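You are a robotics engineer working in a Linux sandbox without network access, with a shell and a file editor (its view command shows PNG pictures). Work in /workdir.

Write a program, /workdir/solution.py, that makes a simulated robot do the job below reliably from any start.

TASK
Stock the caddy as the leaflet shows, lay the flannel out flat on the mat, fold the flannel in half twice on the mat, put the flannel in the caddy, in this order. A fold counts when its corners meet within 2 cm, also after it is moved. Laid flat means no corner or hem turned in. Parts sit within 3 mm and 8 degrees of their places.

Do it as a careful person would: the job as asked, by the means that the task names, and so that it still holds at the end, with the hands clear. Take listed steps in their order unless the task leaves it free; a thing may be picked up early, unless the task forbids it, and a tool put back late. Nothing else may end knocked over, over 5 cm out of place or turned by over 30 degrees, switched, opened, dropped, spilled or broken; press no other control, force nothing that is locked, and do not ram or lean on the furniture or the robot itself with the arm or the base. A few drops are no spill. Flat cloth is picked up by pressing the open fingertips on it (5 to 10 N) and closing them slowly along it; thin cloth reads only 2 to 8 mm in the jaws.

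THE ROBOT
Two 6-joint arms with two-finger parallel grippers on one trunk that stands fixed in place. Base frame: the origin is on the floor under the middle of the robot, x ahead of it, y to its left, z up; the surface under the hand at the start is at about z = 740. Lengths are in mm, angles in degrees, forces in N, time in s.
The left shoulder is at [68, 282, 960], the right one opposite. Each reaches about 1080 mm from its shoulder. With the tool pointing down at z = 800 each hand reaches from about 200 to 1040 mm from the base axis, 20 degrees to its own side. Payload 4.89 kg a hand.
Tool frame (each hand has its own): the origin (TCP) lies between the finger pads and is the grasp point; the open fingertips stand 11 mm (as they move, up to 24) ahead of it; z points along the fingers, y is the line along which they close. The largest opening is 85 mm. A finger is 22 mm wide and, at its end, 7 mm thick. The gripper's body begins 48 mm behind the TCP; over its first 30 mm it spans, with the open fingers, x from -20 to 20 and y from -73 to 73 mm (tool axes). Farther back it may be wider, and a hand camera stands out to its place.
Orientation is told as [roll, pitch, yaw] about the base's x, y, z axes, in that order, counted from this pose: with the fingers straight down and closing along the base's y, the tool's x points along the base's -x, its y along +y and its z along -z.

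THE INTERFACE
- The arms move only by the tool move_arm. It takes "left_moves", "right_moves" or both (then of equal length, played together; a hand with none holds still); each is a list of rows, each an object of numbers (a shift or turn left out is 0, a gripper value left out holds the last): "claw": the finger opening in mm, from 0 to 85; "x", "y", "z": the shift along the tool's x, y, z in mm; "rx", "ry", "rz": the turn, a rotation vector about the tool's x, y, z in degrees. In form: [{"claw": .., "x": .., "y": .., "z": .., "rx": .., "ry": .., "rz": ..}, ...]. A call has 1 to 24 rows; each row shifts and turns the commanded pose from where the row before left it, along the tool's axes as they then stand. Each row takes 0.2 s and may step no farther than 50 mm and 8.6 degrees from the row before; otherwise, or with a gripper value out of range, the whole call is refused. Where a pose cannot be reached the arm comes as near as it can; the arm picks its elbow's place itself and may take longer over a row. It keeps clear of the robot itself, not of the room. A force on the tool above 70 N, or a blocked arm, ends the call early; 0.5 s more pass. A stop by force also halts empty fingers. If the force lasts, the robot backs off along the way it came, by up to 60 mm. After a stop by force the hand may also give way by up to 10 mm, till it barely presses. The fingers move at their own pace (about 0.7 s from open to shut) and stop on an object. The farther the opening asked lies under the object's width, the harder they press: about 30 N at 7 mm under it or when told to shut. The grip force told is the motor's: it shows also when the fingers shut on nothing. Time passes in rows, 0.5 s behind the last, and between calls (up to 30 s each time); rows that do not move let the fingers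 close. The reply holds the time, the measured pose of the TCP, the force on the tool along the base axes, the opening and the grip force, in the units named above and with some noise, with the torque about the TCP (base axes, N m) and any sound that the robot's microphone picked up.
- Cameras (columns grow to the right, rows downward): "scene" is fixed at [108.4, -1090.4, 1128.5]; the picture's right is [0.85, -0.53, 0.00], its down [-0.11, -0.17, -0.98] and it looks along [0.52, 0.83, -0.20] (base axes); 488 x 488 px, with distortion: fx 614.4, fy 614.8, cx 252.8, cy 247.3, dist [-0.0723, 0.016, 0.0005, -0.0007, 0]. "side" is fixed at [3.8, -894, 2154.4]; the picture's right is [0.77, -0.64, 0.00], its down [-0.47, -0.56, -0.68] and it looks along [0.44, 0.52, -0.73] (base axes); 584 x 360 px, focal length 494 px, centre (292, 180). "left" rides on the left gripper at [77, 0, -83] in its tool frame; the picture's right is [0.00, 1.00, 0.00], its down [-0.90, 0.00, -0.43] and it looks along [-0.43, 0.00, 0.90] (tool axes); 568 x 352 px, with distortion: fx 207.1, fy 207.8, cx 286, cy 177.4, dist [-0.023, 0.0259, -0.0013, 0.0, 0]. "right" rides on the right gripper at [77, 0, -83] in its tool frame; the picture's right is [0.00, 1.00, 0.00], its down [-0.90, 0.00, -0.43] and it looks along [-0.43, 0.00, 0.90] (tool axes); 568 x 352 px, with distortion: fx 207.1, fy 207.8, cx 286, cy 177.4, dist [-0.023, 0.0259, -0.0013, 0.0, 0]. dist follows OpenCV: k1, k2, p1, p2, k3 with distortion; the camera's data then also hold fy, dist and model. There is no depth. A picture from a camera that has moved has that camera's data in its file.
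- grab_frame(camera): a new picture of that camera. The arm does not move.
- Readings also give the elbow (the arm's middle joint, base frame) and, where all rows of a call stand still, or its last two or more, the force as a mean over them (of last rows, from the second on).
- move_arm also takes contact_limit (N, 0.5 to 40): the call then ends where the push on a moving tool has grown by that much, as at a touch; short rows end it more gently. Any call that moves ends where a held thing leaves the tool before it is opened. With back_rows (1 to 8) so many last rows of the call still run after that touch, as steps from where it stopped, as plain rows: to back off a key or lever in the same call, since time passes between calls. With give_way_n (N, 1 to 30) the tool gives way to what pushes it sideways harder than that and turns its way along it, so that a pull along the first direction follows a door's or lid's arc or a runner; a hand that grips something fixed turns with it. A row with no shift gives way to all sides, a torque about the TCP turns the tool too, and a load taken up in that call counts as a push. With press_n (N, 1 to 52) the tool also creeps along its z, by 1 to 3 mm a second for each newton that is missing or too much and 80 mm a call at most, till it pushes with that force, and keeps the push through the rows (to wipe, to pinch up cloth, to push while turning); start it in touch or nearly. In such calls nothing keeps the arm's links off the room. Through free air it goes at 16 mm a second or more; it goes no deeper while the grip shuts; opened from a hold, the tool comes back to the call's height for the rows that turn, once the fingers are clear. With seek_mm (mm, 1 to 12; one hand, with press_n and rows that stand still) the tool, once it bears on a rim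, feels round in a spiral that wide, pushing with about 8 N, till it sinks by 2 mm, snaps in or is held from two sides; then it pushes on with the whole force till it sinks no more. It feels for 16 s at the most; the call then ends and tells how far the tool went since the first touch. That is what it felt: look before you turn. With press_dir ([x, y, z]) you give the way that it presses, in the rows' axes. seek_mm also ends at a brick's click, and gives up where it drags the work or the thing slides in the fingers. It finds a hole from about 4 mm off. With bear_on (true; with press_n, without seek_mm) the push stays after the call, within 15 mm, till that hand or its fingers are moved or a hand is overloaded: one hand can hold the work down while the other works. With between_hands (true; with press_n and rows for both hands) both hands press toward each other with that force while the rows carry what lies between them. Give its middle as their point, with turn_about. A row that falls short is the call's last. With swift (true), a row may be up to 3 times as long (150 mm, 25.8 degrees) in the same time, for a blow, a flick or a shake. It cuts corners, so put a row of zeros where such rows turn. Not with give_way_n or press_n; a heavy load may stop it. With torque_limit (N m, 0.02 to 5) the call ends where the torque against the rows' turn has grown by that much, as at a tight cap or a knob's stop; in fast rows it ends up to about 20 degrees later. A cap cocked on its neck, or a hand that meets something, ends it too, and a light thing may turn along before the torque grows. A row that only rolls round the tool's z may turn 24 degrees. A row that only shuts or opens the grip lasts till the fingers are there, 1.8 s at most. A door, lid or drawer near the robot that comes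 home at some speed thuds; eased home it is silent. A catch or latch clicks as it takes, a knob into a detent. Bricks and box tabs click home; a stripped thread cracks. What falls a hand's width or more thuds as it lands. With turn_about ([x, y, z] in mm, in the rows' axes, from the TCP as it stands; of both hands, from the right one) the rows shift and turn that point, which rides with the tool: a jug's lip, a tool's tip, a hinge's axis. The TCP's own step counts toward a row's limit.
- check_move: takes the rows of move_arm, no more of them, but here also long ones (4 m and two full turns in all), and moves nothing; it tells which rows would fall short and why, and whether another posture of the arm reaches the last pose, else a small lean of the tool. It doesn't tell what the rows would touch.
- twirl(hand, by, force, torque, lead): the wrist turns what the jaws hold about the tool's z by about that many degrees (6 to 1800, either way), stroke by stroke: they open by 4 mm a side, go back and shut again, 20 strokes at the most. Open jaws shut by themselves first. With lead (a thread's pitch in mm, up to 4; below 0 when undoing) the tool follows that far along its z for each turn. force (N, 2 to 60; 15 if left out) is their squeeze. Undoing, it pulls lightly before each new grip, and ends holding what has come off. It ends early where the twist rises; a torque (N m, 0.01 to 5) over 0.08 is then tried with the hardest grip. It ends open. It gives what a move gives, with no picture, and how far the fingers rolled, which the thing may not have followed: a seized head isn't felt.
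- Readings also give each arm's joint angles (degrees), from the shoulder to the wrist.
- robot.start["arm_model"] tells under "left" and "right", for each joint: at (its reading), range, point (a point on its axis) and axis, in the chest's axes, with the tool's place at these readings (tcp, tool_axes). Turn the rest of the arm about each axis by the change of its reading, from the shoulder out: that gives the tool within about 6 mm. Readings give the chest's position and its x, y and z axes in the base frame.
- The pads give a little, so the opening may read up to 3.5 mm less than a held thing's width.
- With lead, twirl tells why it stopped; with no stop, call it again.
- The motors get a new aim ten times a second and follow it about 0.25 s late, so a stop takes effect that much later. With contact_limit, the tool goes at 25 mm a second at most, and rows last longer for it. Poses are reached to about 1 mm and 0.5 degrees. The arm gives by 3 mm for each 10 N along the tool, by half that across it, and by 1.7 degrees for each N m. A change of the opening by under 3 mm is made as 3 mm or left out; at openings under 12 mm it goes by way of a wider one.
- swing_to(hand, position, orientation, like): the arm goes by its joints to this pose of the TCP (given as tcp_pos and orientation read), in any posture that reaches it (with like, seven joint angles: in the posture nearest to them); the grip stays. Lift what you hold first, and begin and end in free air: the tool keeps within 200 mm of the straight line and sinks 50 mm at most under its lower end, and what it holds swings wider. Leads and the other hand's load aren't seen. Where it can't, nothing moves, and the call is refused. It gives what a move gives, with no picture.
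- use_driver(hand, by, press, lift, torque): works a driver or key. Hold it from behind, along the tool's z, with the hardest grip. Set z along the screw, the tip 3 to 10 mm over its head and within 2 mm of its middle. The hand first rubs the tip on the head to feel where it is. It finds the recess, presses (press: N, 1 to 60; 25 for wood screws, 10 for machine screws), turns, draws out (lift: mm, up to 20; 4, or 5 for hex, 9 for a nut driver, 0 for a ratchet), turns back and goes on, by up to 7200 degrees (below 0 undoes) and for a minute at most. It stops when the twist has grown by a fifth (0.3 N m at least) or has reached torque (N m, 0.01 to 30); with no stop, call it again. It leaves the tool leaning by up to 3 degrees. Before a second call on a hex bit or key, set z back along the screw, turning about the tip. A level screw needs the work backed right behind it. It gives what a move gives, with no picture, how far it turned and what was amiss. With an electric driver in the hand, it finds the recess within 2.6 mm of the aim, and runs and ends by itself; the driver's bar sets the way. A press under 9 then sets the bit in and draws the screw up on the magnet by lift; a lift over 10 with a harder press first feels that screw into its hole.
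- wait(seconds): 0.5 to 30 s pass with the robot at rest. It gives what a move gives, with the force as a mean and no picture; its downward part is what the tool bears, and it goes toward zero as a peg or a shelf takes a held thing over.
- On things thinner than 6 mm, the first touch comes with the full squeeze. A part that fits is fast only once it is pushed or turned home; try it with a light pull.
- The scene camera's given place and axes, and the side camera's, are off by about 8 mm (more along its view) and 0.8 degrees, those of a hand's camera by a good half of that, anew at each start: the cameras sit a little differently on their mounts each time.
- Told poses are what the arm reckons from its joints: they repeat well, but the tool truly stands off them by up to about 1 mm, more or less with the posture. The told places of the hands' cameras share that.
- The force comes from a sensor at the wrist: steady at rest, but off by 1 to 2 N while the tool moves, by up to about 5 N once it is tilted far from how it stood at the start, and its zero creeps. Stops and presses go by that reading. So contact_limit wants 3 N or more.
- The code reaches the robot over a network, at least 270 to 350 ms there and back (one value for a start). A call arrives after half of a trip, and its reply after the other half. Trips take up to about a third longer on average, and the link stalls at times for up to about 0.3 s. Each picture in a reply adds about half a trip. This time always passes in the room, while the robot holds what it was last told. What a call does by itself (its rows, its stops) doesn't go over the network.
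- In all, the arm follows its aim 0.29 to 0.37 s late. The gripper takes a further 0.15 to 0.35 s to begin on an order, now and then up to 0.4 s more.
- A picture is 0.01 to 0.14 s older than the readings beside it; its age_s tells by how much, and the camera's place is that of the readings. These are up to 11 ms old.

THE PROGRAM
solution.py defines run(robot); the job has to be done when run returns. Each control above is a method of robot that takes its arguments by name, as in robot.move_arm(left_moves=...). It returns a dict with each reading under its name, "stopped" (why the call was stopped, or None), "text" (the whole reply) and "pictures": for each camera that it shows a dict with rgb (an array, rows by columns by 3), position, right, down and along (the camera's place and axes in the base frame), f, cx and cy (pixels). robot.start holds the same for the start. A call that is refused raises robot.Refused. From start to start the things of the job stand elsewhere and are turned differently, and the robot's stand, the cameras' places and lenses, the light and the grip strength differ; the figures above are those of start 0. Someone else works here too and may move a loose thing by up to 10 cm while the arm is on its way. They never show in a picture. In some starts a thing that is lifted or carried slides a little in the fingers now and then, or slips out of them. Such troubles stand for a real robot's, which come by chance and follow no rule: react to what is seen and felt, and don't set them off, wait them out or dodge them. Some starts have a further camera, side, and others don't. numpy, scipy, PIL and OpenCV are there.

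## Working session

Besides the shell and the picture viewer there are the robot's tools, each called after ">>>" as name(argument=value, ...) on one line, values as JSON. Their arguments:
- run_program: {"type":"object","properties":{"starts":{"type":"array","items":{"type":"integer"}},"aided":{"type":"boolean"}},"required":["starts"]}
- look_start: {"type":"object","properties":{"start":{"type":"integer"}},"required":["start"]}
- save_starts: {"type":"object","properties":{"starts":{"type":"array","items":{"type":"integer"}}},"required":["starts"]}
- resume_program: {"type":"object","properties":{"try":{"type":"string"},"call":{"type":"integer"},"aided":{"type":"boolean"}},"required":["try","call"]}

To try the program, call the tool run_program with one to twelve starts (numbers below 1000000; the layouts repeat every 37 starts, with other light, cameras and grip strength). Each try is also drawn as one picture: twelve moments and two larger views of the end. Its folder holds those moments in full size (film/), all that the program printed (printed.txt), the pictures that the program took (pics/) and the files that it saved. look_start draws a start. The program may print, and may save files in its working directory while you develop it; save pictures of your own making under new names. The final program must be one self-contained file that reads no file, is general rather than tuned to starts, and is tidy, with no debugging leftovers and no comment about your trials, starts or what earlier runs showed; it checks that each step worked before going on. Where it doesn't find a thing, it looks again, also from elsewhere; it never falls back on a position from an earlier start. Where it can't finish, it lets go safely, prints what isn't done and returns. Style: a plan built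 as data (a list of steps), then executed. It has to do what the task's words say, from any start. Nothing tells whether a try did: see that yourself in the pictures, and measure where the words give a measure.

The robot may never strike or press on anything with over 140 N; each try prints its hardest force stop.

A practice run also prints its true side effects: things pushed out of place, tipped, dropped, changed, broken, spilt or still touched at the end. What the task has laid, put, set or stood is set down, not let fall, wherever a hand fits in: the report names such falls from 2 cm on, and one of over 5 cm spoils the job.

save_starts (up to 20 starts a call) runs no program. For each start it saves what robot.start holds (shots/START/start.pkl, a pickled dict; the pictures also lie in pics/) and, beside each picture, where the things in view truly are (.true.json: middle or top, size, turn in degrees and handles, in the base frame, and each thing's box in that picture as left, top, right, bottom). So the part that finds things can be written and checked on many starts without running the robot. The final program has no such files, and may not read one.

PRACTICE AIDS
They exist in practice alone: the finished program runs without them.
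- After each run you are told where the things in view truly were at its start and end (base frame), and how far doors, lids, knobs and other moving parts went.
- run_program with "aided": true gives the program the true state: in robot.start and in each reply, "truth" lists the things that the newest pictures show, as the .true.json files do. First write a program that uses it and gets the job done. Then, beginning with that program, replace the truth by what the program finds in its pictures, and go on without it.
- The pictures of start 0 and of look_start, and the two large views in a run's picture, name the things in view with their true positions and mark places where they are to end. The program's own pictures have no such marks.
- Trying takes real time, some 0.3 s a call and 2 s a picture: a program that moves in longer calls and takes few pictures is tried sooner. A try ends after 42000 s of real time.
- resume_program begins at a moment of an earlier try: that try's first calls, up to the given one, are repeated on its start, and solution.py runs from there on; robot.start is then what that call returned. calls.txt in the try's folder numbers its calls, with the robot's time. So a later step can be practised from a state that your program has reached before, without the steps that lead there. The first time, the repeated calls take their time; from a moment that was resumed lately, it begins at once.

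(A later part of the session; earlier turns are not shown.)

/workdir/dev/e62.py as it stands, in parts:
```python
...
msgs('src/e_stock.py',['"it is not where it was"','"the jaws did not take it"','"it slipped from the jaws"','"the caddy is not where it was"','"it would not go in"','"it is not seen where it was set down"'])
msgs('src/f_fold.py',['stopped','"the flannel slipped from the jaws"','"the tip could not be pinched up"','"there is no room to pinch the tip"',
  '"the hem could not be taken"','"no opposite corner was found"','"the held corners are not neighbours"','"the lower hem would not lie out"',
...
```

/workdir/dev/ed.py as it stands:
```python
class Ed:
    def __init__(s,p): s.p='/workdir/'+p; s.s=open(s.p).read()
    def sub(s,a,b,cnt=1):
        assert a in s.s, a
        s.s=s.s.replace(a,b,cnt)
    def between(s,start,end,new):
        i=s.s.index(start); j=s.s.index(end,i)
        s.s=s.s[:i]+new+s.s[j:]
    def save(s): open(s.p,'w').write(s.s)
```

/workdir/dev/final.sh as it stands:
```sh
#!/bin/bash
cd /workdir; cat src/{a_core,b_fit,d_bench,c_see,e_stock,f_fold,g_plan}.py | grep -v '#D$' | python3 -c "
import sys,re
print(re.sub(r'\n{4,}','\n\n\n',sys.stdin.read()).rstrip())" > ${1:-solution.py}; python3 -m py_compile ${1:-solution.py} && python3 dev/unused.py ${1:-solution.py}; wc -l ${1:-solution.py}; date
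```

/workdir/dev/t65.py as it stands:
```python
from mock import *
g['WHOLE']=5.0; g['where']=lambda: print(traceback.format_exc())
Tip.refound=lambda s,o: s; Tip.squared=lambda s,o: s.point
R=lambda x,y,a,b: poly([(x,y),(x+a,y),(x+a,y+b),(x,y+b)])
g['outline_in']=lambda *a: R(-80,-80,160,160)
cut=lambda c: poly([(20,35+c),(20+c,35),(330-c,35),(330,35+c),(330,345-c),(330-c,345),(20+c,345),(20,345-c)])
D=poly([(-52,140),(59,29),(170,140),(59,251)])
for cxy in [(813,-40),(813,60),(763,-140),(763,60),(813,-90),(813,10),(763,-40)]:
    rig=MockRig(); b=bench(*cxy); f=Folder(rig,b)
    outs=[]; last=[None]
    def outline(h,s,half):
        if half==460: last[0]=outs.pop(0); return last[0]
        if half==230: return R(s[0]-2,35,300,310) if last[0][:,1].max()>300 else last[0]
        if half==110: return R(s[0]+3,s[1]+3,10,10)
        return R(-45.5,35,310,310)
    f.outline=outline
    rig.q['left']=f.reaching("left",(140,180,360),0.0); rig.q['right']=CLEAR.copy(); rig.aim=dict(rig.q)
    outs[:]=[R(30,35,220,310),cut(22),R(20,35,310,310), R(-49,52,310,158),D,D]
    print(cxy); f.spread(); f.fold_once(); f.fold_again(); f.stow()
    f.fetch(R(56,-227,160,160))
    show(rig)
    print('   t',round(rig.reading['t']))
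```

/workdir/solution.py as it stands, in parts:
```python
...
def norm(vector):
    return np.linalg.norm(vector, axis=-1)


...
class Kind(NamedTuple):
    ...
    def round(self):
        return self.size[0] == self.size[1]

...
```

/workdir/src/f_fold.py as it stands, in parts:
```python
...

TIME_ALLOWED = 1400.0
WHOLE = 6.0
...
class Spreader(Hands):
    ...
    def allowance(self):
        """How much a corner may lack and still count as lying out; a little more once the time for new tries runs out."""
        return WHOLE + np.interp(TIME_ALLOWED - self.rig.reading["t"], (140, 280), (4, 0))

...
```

>>> run_program(starts=[112,115,118,121,124,127,130,133,136,139])

```text
start 112: the program ran to its end; ended at 1441 s after 618 calls; force stops 0; side effects: none; picture: runs/061_start112/film.png
truly, at the start (base frame, mm): red compound stick middle [997.0, -211.0, 771.0], turned 40.0 degrees; green compound stick middle [843.0, -218.0, 771.0], turned 55.0 degrees; white compound stick middle [751.0, -326.0, 771.0], turned 105.0 degrees; felt drum middle [999.0, -302.0, 754.0], turned 20.0 degrees; felt drum middle [736.0, -191.0, 754.0], turned 3.0 degrees; polish pot middle [859.0, -400.0, 764.0], turned 156.0 degrees; flannel middle [847.0, 331.0, 765.0], its own corners [[851.0, 435.0, 763.0], [825.0, 343.0, 743.0], [818.0, 210.0, 743.0], [904.0, 341.0, 743.0]], 18% lying open; mat top [833.0, 305.0, 742.0], turned -90.0 degrees; caddy top [781.0, -40.0, 746.0], turned -90.0 degrees
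truly, at the end (base frame, mm): red compound stick middle [930.0, 57.0, 779.0], turned 90.0 degrees; green compound stick middle [930.0, 21.0, 779.0], turned 89.0 degrees; white compound stick middle [930.0, -15.0, 779.0], turned 89.0 degrees; felt drum middle [931.0, -85.0, 782.0], turned 91.0 degrees; felt drum middle [931.0, -51.0, 782.0], turned 24.0 degrees; polish pot middle [932.0, -126.0, 772.0], turned -91.0 degrees; flannel middle [781.0, -30.0, 751.0], its own corners [[697.0, 40.0, 755.0], [702.0, 42.0, 756.0], [712.0, 49.0, 753.0], [703.0, 39.0, 747.0]], 27% lying open; mat top [833.0, 305.0, 742.0], turned -90.0 degrees; caddy top [781.0, -38.0, 746.0], turned -89.0 degrees
    0 s  find the mat, the caddy and the parts
   34 s  seat the first stick
   81 s  seat the second stick
  112 s  seat the third stick
  141 s  seat the first drum
  188 s  seat the second drum
  252 s  seat the pot
  296 s  seat the parts that had to wait
  296 s  lay the flannel out flat
  308 s  flannel: open up
  527 s  flannel: fling
  599 s  flannel: see to corners
  609 s  the far right corner lacks 1.9 mm
  612 s  the far left corner lacks 0.4 mm
  617 s  the near left corner lacks 0.3 mm
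  619 s  the near right corner lacks 2.4 mm
  622 s  fold the flannel in half
  695 s  fold the flannel in half again
  743 s  see where the caddy stands
  758 s  put the flannel in the caddy
  836 s  the open corner lacks 10.2 mm
  836 s  going back: a corner is turned in
  836 s  lay the flannel out flat
  848 s  flannel: open up
  884 s  flannel: open up
 1116 s  flannel: fling
 1187 s  flannel: see to corners
 1206 s  the far right corner lacks 4.0 mm
 1211 s  the far left corner lacks 1.5 mm
 1215 s  the near left corner lacks 2.8 mm
 1218 s  the near right corner lacks 0.0 mm
 1222 s  fold the flannel in half
 1295 s  fold the flannel in half again
 1343 s  see where the caddy stands
 1357 s  put the flannel in the caddy
 1436 s  the open corner lacks 3.6 mm
 1436 s  take the hands clear

start 115: the program ran to its end; ended at 691 s after 377 calls; force stops 0; side effects: none; picture: runs/061_start115/film.png
truly, at the start (base frame, mm): red compound stick middle [980.0, -183.0, 771.0], turned 144.0 degrees; green compound stick middle [863.0, -263.0, 771.0], turned 2.0 degrees; white compound stick middle [802.0, -292.0, 771.0], turned 154.0 degrees; felt drum middle [970.0, -234.0, 754.0], turned 25.0 degrees; felt drum middle [690.0, -247.0, 754.0], turned 138.0 degrees; polish pot middle [803.0, -220.0, 764.0], turned 147.0 degrees; flannel middle [836.0, 269.0, 766.0], its own corners [[852.0, 360.0, 757.0], [815.0, 272.0, 743.0], [830.0, 161.0, 743.0], [898.0, 264.0, 743.0]], 17% lying open; mat top [783.0, 305.0, 742.0], turned -90.0 degrees; caddy top [731.0, -40.0, 746.0], turned -90.0 degrees
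truly, at the end (base frame, mm): red compound stick middle [1061.0, -188.0, 750.0], turned 140.0 degrees; green compound stick middle [880.0, 17.0, 779.0], turned 90.0 degrees; white compound stick middle [880.0, -18.0, 779.0], turned 90.0 degrees; felt drum middle [881.0, -88.0, 782.0], turned 95.0 degrees; felt drum middle [881.0, -55.0, 782.0], turned -152.0 degrees; polish pot middle [880.0, -131.0, 772.0], turned -90.0 degrees; flannel middle [836.0, 269.0, 766.0], its own corners [[852.0, 360.0, 757.0], [815.0, 272.0, 743.0], [830.0, 161.0, 743.0], [898.0, 264.0, 743.0]], 17% lying open; mat top [783.0, 305.0, 742.0], turned -90.0 degrees; caddy top [731.0, -40.0, 746.0], turned -90.0 degrees; caddy leaflet middle [1157.0, -40.0, 873.0], turned -84.0 degrees; polishing caddy middle [763.0, -40.0, 764.0], turned -90.0 degrees; spares carton middle [1188.0, -500.0, 770.0], turned -101.0 degrees
    0 s  find the mat, the caddy and the parts
   32 s  seat the first stick
   68 s  looking for the red stick again: it slipped from the jaws
  155 s  seat the second stick
  158 s  looking for the green stick again: it is not where it was
  196 s  seat the third stick
  224 s  seat the first drum
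  254 s  seat the second drum
  259 s  looking for the felt drum again: it is not where it was
  298 s  seat the pot
  333 s  looking for the polish pot again: it slipped from the jaws
  408 s  looking for the polish pot again: the caddy is not where it was
  489 s  looking for the polish pot again: the caddy is not where it was
  576 s  seat the parts that had to wait
Stopped: the red stick could not be seated. Not done: seat the parts that had to wait; lay the flannel out flat; fold the flannel in half; fold the flannel in half again; see where the caddy stands; put the flannel in the caddy.

start 118: the program ran to its end; ended at 1457 s after 684 calls; force stops 0; side effects: none; picture: runs/061_start118/film.png
truly, at the start (base frame, mm): red compound stick middle [825.0, -250.0, 771.0], turned -122.0 degrees; green compound stick middle [706.0, -152.0, 771.0], turned 104.0 degrees; white compound stick middle [848.0, -328.0, 771.0], turned -43.0 degrees; felt drum middle [769.0, -158.0, 754.0], turned 142.0 degrees; felt drum middle [638.0, -176.0, 754.0], turned 15.0 degrees; polish pot middle [916.0, -151.0, 764.0], turned -162.0 degrees; flannel middle [829.0, 336.0, 764.0], its own corners [[898.0, 402.0, 754.0], [821.0, 345.0, 743.0], [741.0, 253.0, 743.0], [875.0, 321.0, 743.0]], 17% lying open; mat top [783.0, 355.0, 742.0], turned -90.0 degrees; caddy top [731.0, 10.0, 746.0], turned -90.0 degrees; polishing caddy middle [763.0, 10.0, 764.0], turned -90.0 degrees
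truly, at the end (base frame, mm): red compound stick middle [880.0, 104.0, 779.0], turned -90.0 degrees; green compound stick middle [880.0, 68.0, 779.0], turned 90.0 degrees; white compound stick middle [880.0, 32.0, 779.0], turned 90.0 degrees; felt drum middle [880.0, -37.0, 782.0], turned -148.0 degrees; felt drum middle [880.0, -4.0, 782.0], turned 64.0 degrees; polish pot middle [880.0, -80.0, 772.0], turned -85.0 degrees; flannel middle [764.0, 347.0, 743.0], its own corners [[916.0, 184.0, 751.0], [922.0, 498.0, 743.0], [608.0, 507.0, 746.0], [607.0, 199.0, 759.0]], 100% lying open; mat top [783.0, 355.0, 742.0], turned -90.0 degrees; caddy top [730.0, 11.0, 746.0], turned -90.0 degrees
    0 s  find the mat, the caddy and the parts
   30 s  seat the first stick
   76 s  seat the second stick
  109 s  seat the third stick
  132 s  looking for the white stick again: it slipped from the jaws
  172 s  seat the first drum
  204 s  seat the second drum
  231 s  seat the pot
  272 s  seat the parts that had to wait
  272 s  lay the flannel out flat
  285 s  flannel: open up
  397 s  flannel: fling
  462 s  flannel: see to corners
  470 s  the far right corner lacks 0.7 mm
  483 s  the far left corner lacks 3.8 mm
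  486 s  the near left corner lacks 2.2 mm
  489 s  the near right corner lacks 1.4 mm
  493 s  fold the flannel in half
  563 s  fold the flannel in half again
  619 s  see where the caddy stands
  632 s  put the flannel in the caddy
  709 s  the open corner lacks 8.5 mm
  709 s  going back: a corner is turned in
  709 s  lay the flannel out flat
  722 s  flannel: open up
  757 s  flannel: open up
  910 s  flannel: fling
  975 s  flannel: see to corners
  994 s  the far right corner lacks 17.8 mm
  998 s  flannel: smooth
 1060 s  flannel: fling
 1126 s  flannel: see to corners
 1143 s  the far right corner lacks 1.0 mm
 1156 s  the far left corner lacks 2.8 mm
 1160 s  the near left corner lacks 2.3 mm
 1162 s  the near right corner lacks 10.2 mm
 1166 s  flannel: smooth
 1216 s  flannel: fling
 1296 s  flannel: see to corners
 1326 s  the far right corner lacks 6.9 mm
 1330 s  putting the flannel down: the corner is not where it was
 1340 s  flannel: smooth
 1387 s  flannel: fling
Stopped: the flannel would not lie flat. Not done: lay the flannel out flat; fold the flannel in half; fold the flannel in half again; see where the caddy stands; put the flannel in the caddy.

start 121: the program ran to its end; ended at 1592 s after 707 calls; force stops 0; side effects: none; picture: runs/061_start121/film.png
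truly, at the start (base frame, mm): red compound stick middle [631.0, -331.0, 771.0], turned 86.0 degrees; green compound stick middle [890.0, -193.0, 771.0], turned 121.0 degrees; white compound stick middle [874.0, -315.0, 771.0], turned 121.0 degrees; felt drum middle [639.0, -286.0, 754.0], turned -7.0 degrees; felt drum middle [740.0, -253.0, 754.0], turned -66.0 degrees; polish pot middle [623.0, -213.0, 764.0], turned 167.0 degrees; flannel middle [712.0, 326.0, 766.0], its own corners [[763.0, 411.0, 743.0], [699.0, 344.0, 743.0], [661.0, 221.0, 743.0], [763.0, 305.0, 743.0]], 18% lying open; mat top [783.0, 305.0, 742.0], turned -90.0 degrees; caddy top [731.0, -40.0, 746.0], turned -90.0 degrees; polishing caddy middle [763.0, -40.0, 764.0], turned -90.0 degrees
truly, at the end (base frame, mm): red compound stick middle [883.0, 55.0, 779.0], turned 91.0 degrees; green compound stick middle [883.0, 20.0, 779.0], turned -90.0 degrees; white compound stick middle [883.0, -17.0, 779.0], turned 91.0 degrees; felt drum middle [883.0, -86.0, 782.0], turned -76.0 degrees; felt drum middle [883.0, -53.0, 782.0], turned 4.0 degrees; polish pot middle [883.0, -127.0, 772.0], turned -87.0 degrees; flannel middle [740.0, 250.0, 762.0], its own corners [[822.0, 213.0, 746.0], [767.0, 328.0, 743.0], [732.0, 278.0, 744.0], [687.0, 182.0, 743.0]], 19% lying open; mat top [783.0, 305.0, 742.0], turned -90.0 degrees; caddy top [733.0, -39.0, 746.0], turned -90.0 degrees
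    0 s  find the mat, the caddy and the parts
   30 s  seat the first stick
   76 s  seat the second stick
  110 s  seat the third stick
  141 s  seat the first drum
  174 s  seat the second drum
  202 s  seat the pot
  243 s  seat the parts that had to wait
  243 s  lay the flannel out flat
  257 s  flannel: open up
  407 s  flannel: fling
  477 s  flannel: see to corners
  486 s  the far right corner lacks 1.0 mm
  502 s  the far left corner lacks 10.5 mm
  506 s  flannel: smooth
  562 s  flannel: fling
  644 s  flannel: smooth
  698 s  flannel: fling
  767 s  flannel: see to corners
  775 s  the far right corner lacks 1.8 mm
  779 s  the far left corner lacks 7.0 mm
  783 s  flannel: smooth
  824 s  putting the flannel down: stopped in row 8 (left hand): the held thing left the tool; the commanded pose is now the measured one
  841 s  flannel: open up
 1009 s  flannel: fling
 1077 s  flannel: smooth
 1122 s  flannel: fling
 1193 s  flannel: see to corners
 1214 s  the far right corner lacks 1.7 mm
 1218 s  the far left corner lacks 9.7 mm
 1222 s  flannel: smooth
 1288 s  flannel: fling
 1385 s  flannel: see to corners
 1417 s  the far right corner lacks 6.2 mm
 1433 s  the far left corner lacks 2.8 mm
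 1436 s  the near left corner lacks 4.8 mm
 1439 s  the near right corner lacks 0.8 mm
 1443 s  fold the flannel in half
 1571 s  going back: the lower hem would not lie out
 1571 s  lay the flannel out flat
Stopped: the flannel would not lie flat. Not done: lay the flannel out flat; fold the flannel in half; fold the flannel in half again; see where the caddy stands; put the flannel in the caddy.

start 124: the program ran to its end; ended at 1477 s after 658 calls; force stops 0; side effects: none; picture: runs/061_start124/film.png
truly, at the start (base frame, mm): red compound stick middle [728.0, -344.0, 771.0], turned 120.0 degrees; green compound stick middle [821.0, -240.0, 771.0], turned -169.0 degrees; white compound stick middle [813.0, -306.0, 771.0], turned -45.0 degrees; felt drum middle [750.0, -292.0, 754.0], turned -152.0 degrees; felt drum middle [724.0, -241.0, 754.0], turned 147.0 degrees; polish pot middle [895.0, -310.0, 764.0], turned 167.0 degrees; flannel middle [843.0, 294.0, 766.0], its own corners [[904.0, 370.0, 755.0], [834.0, 307.0, 743.0], [782.0, 199.0, 743.0], [887.0, 265.0, 743.0]], 17% lying open; mat top [833.0, 255.0, 742.0], turned -90.0 degrees; caddy top [781.0, -90.0, 746.0], turned -90.0 degrees; polishing caddy middle [813.0, -90.0, 764.0], turned -90.0 degrees
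truly, at the end (base frame, mm): red compound stick middle [931.0, 4.0, 779.0], turned 90.0 degrees; green compound stick middle [931.0, -31.0, 779.0], turned -90.0 degrees; white compound stick middle [930.0, -67.0, 779.0], turned 90.0 degrees; felt drum middle [930.0, -137.0, 782.0], turned -82.0 degrees; felt drum middle [930.0, -104.0, 782.0], turned 177.0 degrees; polish pot middle [930.0, -179.0, 772.0], turned -90.0 degrees; flannel middle [783.0, -95.0, 752.0], its own corners [[714.0, -7.0, 754.0], [709.0, -17.0, 751.0], [704.0, -30.0, 748.0], [712.0, -27.0, 751.0]], 26% lying open; mat top [833.0, 255.0, 742.0], turned -90.0 degrees; caddy top [780.0, -89.0, 746.0], turned -90.0 degrees
    0 s  find the mat, the caddy and the parts
   29 s  seat the first stick
   73 s  seat the second stick
  106 s  seat the third stick
  137 s  seat the first drum
  196 s  seat the second drum
  237 s  seat the pot
  279 s  seat the parts that had to wait
  279 s  lay the flannel out flat
  292 s  flannel: open up
  417 s  flannel: smooth
  479 s  flannel: fling
  562 s  flannel: smooth
  642 s  flannel: fling
  714 s  flannel: see to corners
  722 s  the far right corner lacks 0.6 mm
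  737 s  the far left corner lacks 2.2 mm
  740 s  the near left corner lacks 0.9 mm
  743 s  the near right corner lacks 9.0 mm
  747 s  flannel: smooth
  788 s  putting the flannel down: stopped in row 6 (left hand): the held thing left the tool; the commanded pose is now the measured one
  804 s  flannel: open up
  935 s  flannel: fling
 1004 s  flannel: see to corners
 1035 s  the far right corner lacks 9.3 mm
 1039 s  flannel: smooth
 1102 s  flannel: fling
 1172 s  flannel: see to corners
 1192 s  the far right corner lacks 1.9 mm
 1218 s  the far left corner lacks 3.7 mm
 1222 s  the near left corner lacks 0.6 mm
 1225 s  the near right corner lacks 3.6 mm
 1229 s  fold the flannel in half
 1315 s  fold the flannel in half again
 1376 s  see where the caddy stands
 1392 s  put the flannel in the caddy
 1474 s  the open corner lacks 8.1 mm
 1474 s  take the hands clear

start 127: the program ran to its end; ended at 821 s after 394 calls; force stops 0; side effects: none; picture: runs/061_start127/film.png
truly, at the start (base frame, mm): red compound stick middle [771.0, -350.0, 771.0], turned 145.0 degrees; green compound stick middle [664.0, -408.0, 771.0], turned -119.0 degrees; white compound stick middle [775.0, -291.0, 771.0], turned -69.0 degrees; felt drum middle [864.0, -317.0, 754.0], turned -104.0 degrees; felt drum middle [621.0, -342.0, 754.0], turned 156.0 degrees; polish pot middle [842.0, -419.0, 764.0], turned 47.0 degrees; flannel middle [761.0, 234.0, 762.0], its own corners [[793.0, 331.0, 754.0], [748.0, 249.0, 743.0], [729.0, 124.0, 743.0], [816.0, 233.0, 749.0]], 17% lying open; mat top [783.0, 205.0, 742.0], turned -90.0 degrees; caddy top [731.0, -140.0, 746.0], turned -90.0 degrees; polishing caddy middle [763.0, -140.0, 764.0], turned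 -90.0 degrees
truly, at the end (base frame, mm): red compound stick middle [882.0, -46.0, 779.0], turned 90.0 degrees; green compound stick middle [882.0, -82.0, 779.0], turned -90.0 degrees; white compound stick middle [881.0, -118.0, 779.0], turned 90.0 degrees; felt drum middle [881.0, -188.0, 782.0], turned -35.0 degrees; felt drum middle [881.0, -154.0, 782.0], turned -134.0 degrees; polish pot middle [882.0, -230.0, 772.0], turned -92.0 degrees; flannel middle [728.0, -140.0, 750.0], its own corners [[649.0, -77.0, 748.0], [653.0, -59.0, 747.0], [648.0, -62.0, 752.0], [645.0, -79.0, 748.0]], 27% lying open; mat top [783.0, 205.0, 742.0], turned -90.0 degrees; caddy top [731.0, -140.0, 746.0], turned -90.0 degrees; polishing caddy middle [763.0, -140.0, 764.0], turned -90.0 degrees
    0 s  find the mat, the caddy and the parts
   28 s  seat the first stick
   70 s  seat the second stick
   96 s  seat the third stick
  126 s  seat the first drum
  158 s  seat the second drum
  185 s  seat the pot
  225 s  seat the parts that had to wait
  225 s  lay the flannel out flat
  238 s  flannel: open up
  386 s  flannel: fling
  452 s  flannel: smooth
  502 s  flannel: fling
  567 s  flannel: see to corners
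  576 s  the far right corner lacks 2.0 mm
  580 s  the far left corner lacks 1.6 mm
  582 s  the near left corner lacks 2.2 mm
  586 s  the near right corner lacks 1.5 mm
  590 s  fold the flannel in half
  669 s  fold the flannel in half again
  726 s  see where the caddy stands
  741 s  put the flannel in the caddy
  817 s  the open corner lacks 3.6 mm
  817 s  take the hands clear

start 130: the program ran to its end; ended at 1440 s after 633 calls; force stops 0; side effects: none; picture: runs/061_start130/film.png
truly, at the start (base frame, mm): red compound stick middle [840.0, -295.0, 771.0], turned 16.0 degrees; green compound stick middle [816.0, -364.0, 771.0], turned 85.0 degrees; white compound stick middle [741.0, -349.0, 771.0], turned 101.0 degrees; felt drum middle [735.0, -468.0, 754.0], turned 177.0 degrees; felt drum middle [679.0, -380.0, 754.0], turned -38.0 degrees; polish pot middle [912.0, -335.0, 764.0], turned 37.0 degrees; flannel middle [760.0, 256.0, 766.0], its own corners [[819.0, 332.0, 750.0], [747.0, 270.0, 743.0], [693.0, 157.0, 743.0], [808.0, 249.0, 751.0]], 17% lying open; mat top [783.0, 205.0, 742.0], turned -90.0 degrees; caddy top [731.0, -140.0, 746.0], turned -90.0 degrees
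truly, at the end (base frame, mm): red compound stick middle [880.0, -46.0, 779.0], turned 90.0 degrees; green compound stick middle [880.0, -82.0, 779.0], turned -90.0 degrees; white compound stick middle [881.0, -118.0, 779.0], turned -90.0 degrees; felt drum middle [880.0, -188.0, 782.0], turned -113.0 degrees; felt drum middle [880.0, -154.0, 782.0], turned 32.0 degrees; polish pot middle [880.0, -230.0, 772.0], turned -97.0 degrees; flannel middle [755.0, 190.0, 744.0], its own corners [[902.0, 25.0, 749.0], [902.0, 327.0, 754.0], [607.0, 351.0, 743.0], [614.0, 43.0, 745.0]], 93% lying open; mat top [783.0, 205.0, 742.0], turned -90.0 degrees; caddy top [730.0, -139.0, 746.0], turned -90.0 degrees; polishing caddy middle [762.0, -139.0, 764.0], turned -90.0 degrees
    0 s  find the mat, the caddy and the parts
   30 s  seat the first stick
   75 s  seat the second stick
   96 s  looking for the green stick again: it slipped from the jaws
  142 s  seat the third stick
  174 s  seat the first drum
  208 s  seat the second drum
  242 s  seat the pot
  286 s  seat the parts that had to wait
  286 s  lay the flannel out flat
  299 s  flannel: open up
  461 s  flannel: fling
  529 s  flannel: see to corners
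  537 s  the far right corner lacks 0.3 mm
  541 s  the far left corner lacks 1.9 mm
  544 s  the near left corner lacks 1.4 mm
  547 s  the near right corner lacks 12.6 mm
  550 s  flannel: smooth
  615 s  flannel: fling
  711 s  flannel: smooth
  766 s  flannel: open up
  971 s  flannel: smooth
 1019 s  flannel: fling
 1088 s  flannel: smooth
 1146 s  flannel: fling
 1241 s  flannel: see to corners
 1260 s  the far right corner lacks 4.3 mm
 1275 s  the far left corner lacks 1.8 mm
 1278 s  the near left corner lacks 11.2 mm
 1282 s  flannel: smooth
 1348 s  flannel: fling
Stopped: the flannel would not lie flat. Not done: lay the flannel out flat; fold the flannel in half; fold the flannel in half again; see where the caddy stands; put the flannel in the caddy.

start 133: the program ran to its end; ended at 1574 s after 686 calls; force stops 0; side effects: none; picture: runs/061_start133/film.png
truly, at the start (base frame, mm): red compound stick middle [874.0, -180.0, 771.0], turned -31.0 degrees; green compound stick middle [812.0, -205.0, 771.0], turned 54.0 degrees; white compound stick middle [932.0, -219.0, 771.0], turned 63.0 degrees; felt drum middle [717.0, -195.0, 754.0], turned 131.0 degrees; felt drum middle [781.0, -280.0, 754.0], turned 156.0 degrees; polish pot middle [929.0, -160.0, 764.0], turned -155.0 degrees; flannel middle [753.0, 362.0, 762.0], its own corners [[818.0, 441.0, 753.0], [743.0, 384.0, 743.0], [687.0, 276.0, 743.0], [784.0, 315.0, 743.0]], 18% lying open; caddy top [731.0, 10.0, 746.0], turned -90.0 degrees
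truly, at the end (base frame, mm): red compound stick middle [881.0, 106.0, 779.0], turned -90.0 degrees; green compound stick middle [881.0, 69.0, 779.0], turned 90.0 degrees; white compound stick middle [881.0, 33.0, 779.0], turned 90.0 degrees; felt drum middle [881.0, -3.0, 782.0], turned -159.0 degrees; felt drum middle [881.0, -37.0, 782.0], turned -134.0 degrees; polish pot middle [882.0, -79.0, 772.0], turned -90.0 degrees; flannel middle [732.0, 18.0, 751.0], its own corners [[652.0, 86.0, 749.0], [667.0, 85.0, 751.0], [649.0, 89.0, 757.0], [649.0, 81.0, 747.0]], 26% lying open; mat top [783.0, 355.0, 742.0], turned -90.0 degrees; caddy top [731.0, 10.0, 746.0], turned -90.0 degrees
    0 s  find the mat, the caddy and the parts
   31 s  seat the first stick
   77 s  seat the second stick
  105 s  seat the third stick
  133 s  seat the first drum
  178 s  seat the second drum
  210 s  seat the pot
  249 s  seat the parts that had to wait
  249 s  lay the flannel out flat
  263 s  flannel: open up
  463 s  flannel: smooth
  516 s  flannel: fling
  586 s  flannel: see to corners
  615 s  the far right corner lacks 10.3 mm
  619 s  flannel: smooth
  676 s  flannel: fling
  748 s  flannel: see to corners
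  755 s  the far right corner lacks 1.5 mm
  770 s  the far left corner lacks 3.7 mm
  773 s  the near left corner lacks 4.7 mm
  776 s  the near right corner lacks 10.0 mm
  780 s  flannel: smooth
  825 s  putting the flannel down: stopped in row 12 (right hand): the held thing left the tool; the commanded pose is now the measured one
  845 s  flannel: open up
 1092 s  flannel: fling
 1162 s  flannel: see to corners
 1171 s  the far right corner lacks 1.8 mm
 1187 s  the far left corner lacks 1.6 mm
 1190 s  the near left corner lacks 1.3 mm
 1192 s  the near right corner lacks 9.9 mm
 1196 s  flannel: smooth
 1250 s  flannel: fling
 1321 s  flannel: see to corners
 1340 s  the far right corner lacks 3.8 mm
 1343 s  the far left corner lacks 0.6 mm
 1346 s  the near left corner lacks 1.3 mm
 1350 s  the near right corner lacks 2.7 mm
 1353 s  fold the flannel in half
 1436 s  fold the flannel in half again
 1482 s  see where the caddy stands
 1496 s  put the flannel in the caddy
 1569 s  the open corner lacks 3.0 mm
 1569 s  take the hands clear

start 136: the program ran to its end; ended at 1460 s after 646 calls; force stops 0; side effects: none; picture: runs/061_start136/film.png
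truly, at the start (base frame, mm): red compound stick middle [668.0, -259.0, 771.0], turned -123.0 degrees; green compound stick middle [859.0, -324.0, 771.0], turned -167.0 degrees; white compound stick middle [740.0, -301.0, 771.0], turned -25.0 degrees; felt drum middle [926.0, -251.0, 754.0], turned -18.0 degrees; felt drum middle [732.0, -361.0, 754.0], turned -75.0 degrees; polish pot middle [832.0, -381.0, 764.0], turned -79.0 degrees; flannel middle [837.0, 276.0, 767.0], its own corners [[888.0, 368.0, 754.0], [822.0, 297.0, 743.0], [773.0, 191.0, 745.0], [878.0, 258.0, 743.0]], 17% lying open; mat top [833.0, 255.0, 742.0], turned -90.0 degrees; caddy top [781.0, -90.0, 746.0], turned -90.0 degrees; polishing caddy middle [813.0, -90.0, 764.0], turned -90.0 degrees
truly, at the end (base frame, mm): red compound stick middle [932.0, 5.0, 779.0], turned -90.0 degrees; green compound stick middle [931.0, -32.0, 779.0], turned -90.0 degrees; white compound stick middle [931.0, -68.0, 779.0], turned 90.0 degrees; felt drum middle [931.0, -138.0, 782.0], turned 52.0 degrees; felt drum middle [931.0, -104.0, 782.0], turned -4.0 degrees; polish pot middle [931.0, -180.0, 772.0], turned -91.0 degrees; flannel middle [824.0, 238.0, 746.0], its own corners [[881.0, 372.0, 748.0], [866.0, 87.0, 758.0], [683.0, 91.0, 748.0], [701.0, 403.0, 748.0]], 72% lying open; mat top [833.0, 255.0, 742.0], turned -90.0 degrees; caddy top [781.0, -90.0, 746.0], turned -90.0 degrees
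    0 s  find the mat, the caddy and the parts
   30 s  seat the first stick
   75 s  seat the second stick
  103 s  seat the third stick
  133 s  seat the first drum
  161 s  seat the second drum
  189 s  seat the pot
  229 s  seat the parts that had to wait
  229 s  lay the flannel out flat
  243 s  flannel: open up
  408 s  flannel: fling
  476 s  flannel: see to corners
  483 s  the far right corner lacks 1.7 mm
  487 s  the far left corner lacks 9.6 mm
  491 s  flannel: smooth
  520 s  putting the flannel down: stopped in row 3 (right hand): the held thing left the tool; the commanded pose is now the measured one
  538 s  flannel: open up
  740 s  flannel: smooth
  801 s  flannel: fling
  884 s  flannel: see to corners
  914 s  the far right corner lacks 9.3 mm
  918 s  flannel: smooth
  979 s  flannel: fling
 1049 s  flannel: see to corners
 1057 s  the far right corner lacks 0.4 mm
 1061 s  the far left corner lacks 1.6 mm
 1064 s  the near left corner lacks 1.4 mm
 1067 s  the near right corner lacks 13.2 mm
 1071 s  flannel: smooth
 1122 s  flannel: fling
 1189 s  flannel: see to corners
 1222 s  the far right corner lacks 11.4 mm
 1226 s  flannel: smooth
 1280 s  flannel: fling
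 1360 s  flannel: see to corners
 1368 s  the far right corner lacks 1.4 mm
 1382 s  the far left corner lacks 2.2 mm
 1386 s  the near left corner lacks 1.1 mm
 1389 s  the near right corner lacks 12.4 mm
 1393 s  flannel: smooth
Stopped: the flannel would not lie flat. Not done: lay the flannel out flat; fold the flannel in half; fold the flannel in half again; see where the caddy stands; put the flannel in the caddy.

start 139: the program ran to its end; ended at 756 s after 363 calls; force stops 0; side effects: none; picture: runs/061_start139/film.png
truly, at the start (base frame, mm): red compound stick middle [638.0, -262.0, 771.0], turned 174.0 degrees; green compound stick middle [966.0, -359.0, 771.0], turned 73.0 degrees; white compound stick middle [696.0, -263.0, 771.0], turned -170.0 degrees; felt drum middle [759.0, -382.0, 754.0], turned 128.0 degrees; felt drum middle [917.0, -240.0, 754.0], turned -46.0 degrees; polish pot middle [847.0, -267.0, 764.0], turned -171.0 degrees; flannel middle [802.0, 277.0, 763.0], its own corners [[845.0, 371.0, 751.0], [787.0, 289.0, 743.0], [754.0, 163.0, 743.0], [854.0, 267.0, 743.0]], 18% lying open; mat top [783.0, 255.0, 742.0], turned -90.0 degrees; caddy top [731.0, -90.0, 746.0], turned -90.0 degrees; polishing caddy middle [763.0, -90.0, 764.0], turned -90.0 degrees
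truly, at the end (base frame, mm): red compound stick middle [882.0, 3.0, 779.0], turned 90.0 degrees; green compound stick middle [881.0, -33.0, 779.0], turned 89.0 degrees; white compound stick middle [880.0, -69.0, 779.0], turned -91.0 degrees; felt drum middle [880.0, -105.0, 782.0], turned -162.0 degrees; felt drum middle [880.0, -138.0, 782.0], turned 53.0 degrees; polish pot middle [879.0, -181.0, 772.0], turned -88.0 degrees; flannel middle [728.0, -91.0, 752.0], its own corners [[649.0, -21.0, 747.0], [662.0, -22.0, 753.0], [656.0, -26.0, 747.0], [650.0, -13.0, 753.0]], 27% lying open; mat top [783.0, 255.0, 742.0], turned -90.0 degrees; caddy top [731.0, -90.0, 746.0], turned -90.0 degrees; polishing caddy middle [763.0, -90.0, 764.0], turned -90.0 degrees
    0 s  find the mat, the caddy and the parts
   27 s  seat the first stick
   74 s  seat the second stick
  101 s  seat the third stick
  127 s  seat the first drum
  158 s  seat the second drum
  186 s  seat the pot
  224 s  seat the parts that had to wait
  224 s  lay the flannel out flat
  235 s  flannel: open up
  436 s  flannel: fling
  501 s  flannel: see to corners
  508 s  the far right corner lacks 1.5 mm
  513 s  the far left corner lacks 2.0 mm
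  517 s  the near left corner lacks 2.0 mm
  520 s  the near right corner lacks 3.5 mm
  524 s  fold the flannel in half
  606 s  fold the flannel in half again
  663 s  see where the caddy stands
  678 s  put the flannel in the caddy
  753 s  the open corner lacks 5.0 mm
  753 s  take the hands clear
```

```bash
cd /workdir; cmp solution.py dev/sol_061.txt && echo same-as-tested; python - <<'E'
import numpy as np, itertools
C={112:[[697,40,755],[702,42,756],[712,49,753],[703,39,747]],124:[[714,-7,754],[709,-17,751],[704,-30,748],[712,-27,751]],127:[[649,-77,748],[653,-59,747],[648,-62,752],[645,-79,748]],133:[[652,86,749],[667,85,751],[649,89,757],[649,81,747]],139:[[649,-21,747],[662,-22,753],[656,-26,747],[650,-13,753]]}
for s,c in C.items():
    c=np.array(c,float); print(s,'all four %.1f'%max(np.linalg.norm(a-b) for a,b in itertools.combinations(c,2)),'fold pairs',np.linalg.norm(c-np.roll(c,1,0),axis=1).round(1))
E
sed -n '/def try_to_stock/,$p' src/e_stock.py | head -70; grep -n "def \|^class " src/e_stock.py
```

```text
same-as-tested
112 all four 17.6 fold pairs [10.   5.5 12.6 14.7]
124 all four 25.8 fold pairs [20.3 11.6 14.2  9.1]
127 all four 21.6 fold pairs [ 4.5 18.5  7.7 17.7]
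133 all four 19.4 fold pairs [ 6.2 15.2 19.4 12.8]
139 all four 15.5 fold pairs [10.  14.4  9.4 15.5]
    def try_to_stock(self, index):
        """Seat this part; if that fails it waits until the others are out of its way."""
        with suppress(Failed):
            self.stock(self.bench.parts[index], 6)

    def stock_the_rest(self):
        for part in self.bench.parts:
            if not part.seated:
                self.find_part(part)
                self.stock(part, 6)

    def revisit(self):
        self.find_caddy(self.look_round(self.bench.caddy))
10:class Hold(NamedTuple):
16:    def pose(self, part_frame):
20:class Goal(NamedTuple):
27:    def place(self, bench):
32:def hand_points(width, play):
43:def clearance(points, blocks):
47:def grips(kind):
57:def symmetries(kind):
64:def pose_merit(hand, tool, width, play, blocks):
78:def plan_carry(bench, part, goal):
95:def plan_route(bench, part):
108:def way_out(bench, part):
116:def cruise_height(bench, part, hold, start, end):
138:def nearer_hand(spot):
142:class Stocker:
145:    def __init__(self, rig, bench):
148:    def tour(self, offset=(0.0, 0.0)):
157:    def survey(self):
177:    def make_room(self, hand):
183:    def look_round(self, spot):
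193:    def find_caddy(self, views):
202:    def find_part(self, part):
212:    def holds(self, hold):
215:    def release(self, hand, opening):
219:    def pick(self, part, hold):
243:    def carry(self, part, hold, path, **options):
251:    def put_back(self, part, hold):
259:    def put(self, part, hold, goal, end):
263:        def aim(rise, ahead=0.0, aside=0.0):
267:        def sees_caddy(near=None):
272:        def short():
310:    def nudge(self, part):
321:    def rests(self, part, views):
329:    def stock(self, part, attempts):
357:    def try_to_stock(self, index):
362:    def stock_the_rest(self):
368:    def revisit(self):
```

View /workdir/runs/061_start115/film.png

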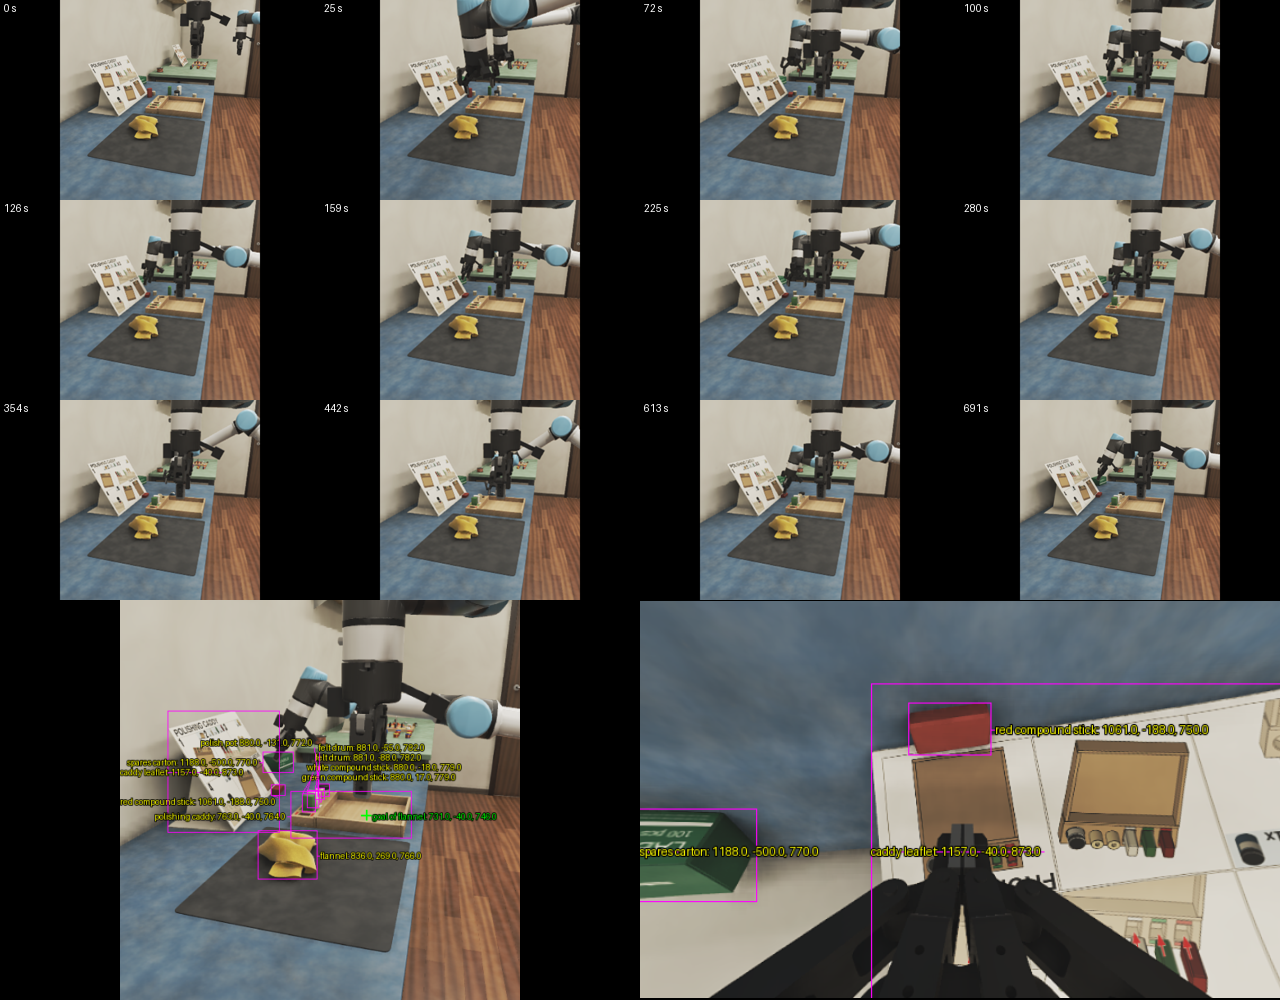

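```bash
cd /workdir/dev; python - <<'E'
from ed import Ed
e=Ed('src/f_fold.py')
e.sub("TIME_ALLOWED = 1400.0","TIME_ALLOWED = 3200.0")
e.sub("(140, 280), (4, 0))","(700, 1500), (4, 0))")
e.save()
E
timeout 60 python t65.py 2>&1 | grep -c "^   t "; cd ..; dev/final.sh; diff dev/sol_061.txt solution.py; python -c "import solution; print(callable(solution.run))"; cat runs/061_start*/printed.txt | grep -c "slipped from the jaws"; cat runs/061_start*/printed.txt | grep -c "left the tool"
```

```text
7
arg see_to_corners _outline 1676
1889 solution.py
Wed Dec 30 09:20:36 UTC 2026
1552c1552
< TIME_ALLOWED = 1400.0
---
> TIME_ALLOWED = 3200.0
1568c1568
<         return WHOLE + np.interp(TIME_ALLOWED - self.rig.reading["t"], (140, 280), (4, 0))
---
>         return WHOLE + np.interp(TIME_ALLOWED - self.rig.reading["t"], (700, 1500), (4, 0))
True
4
4
```

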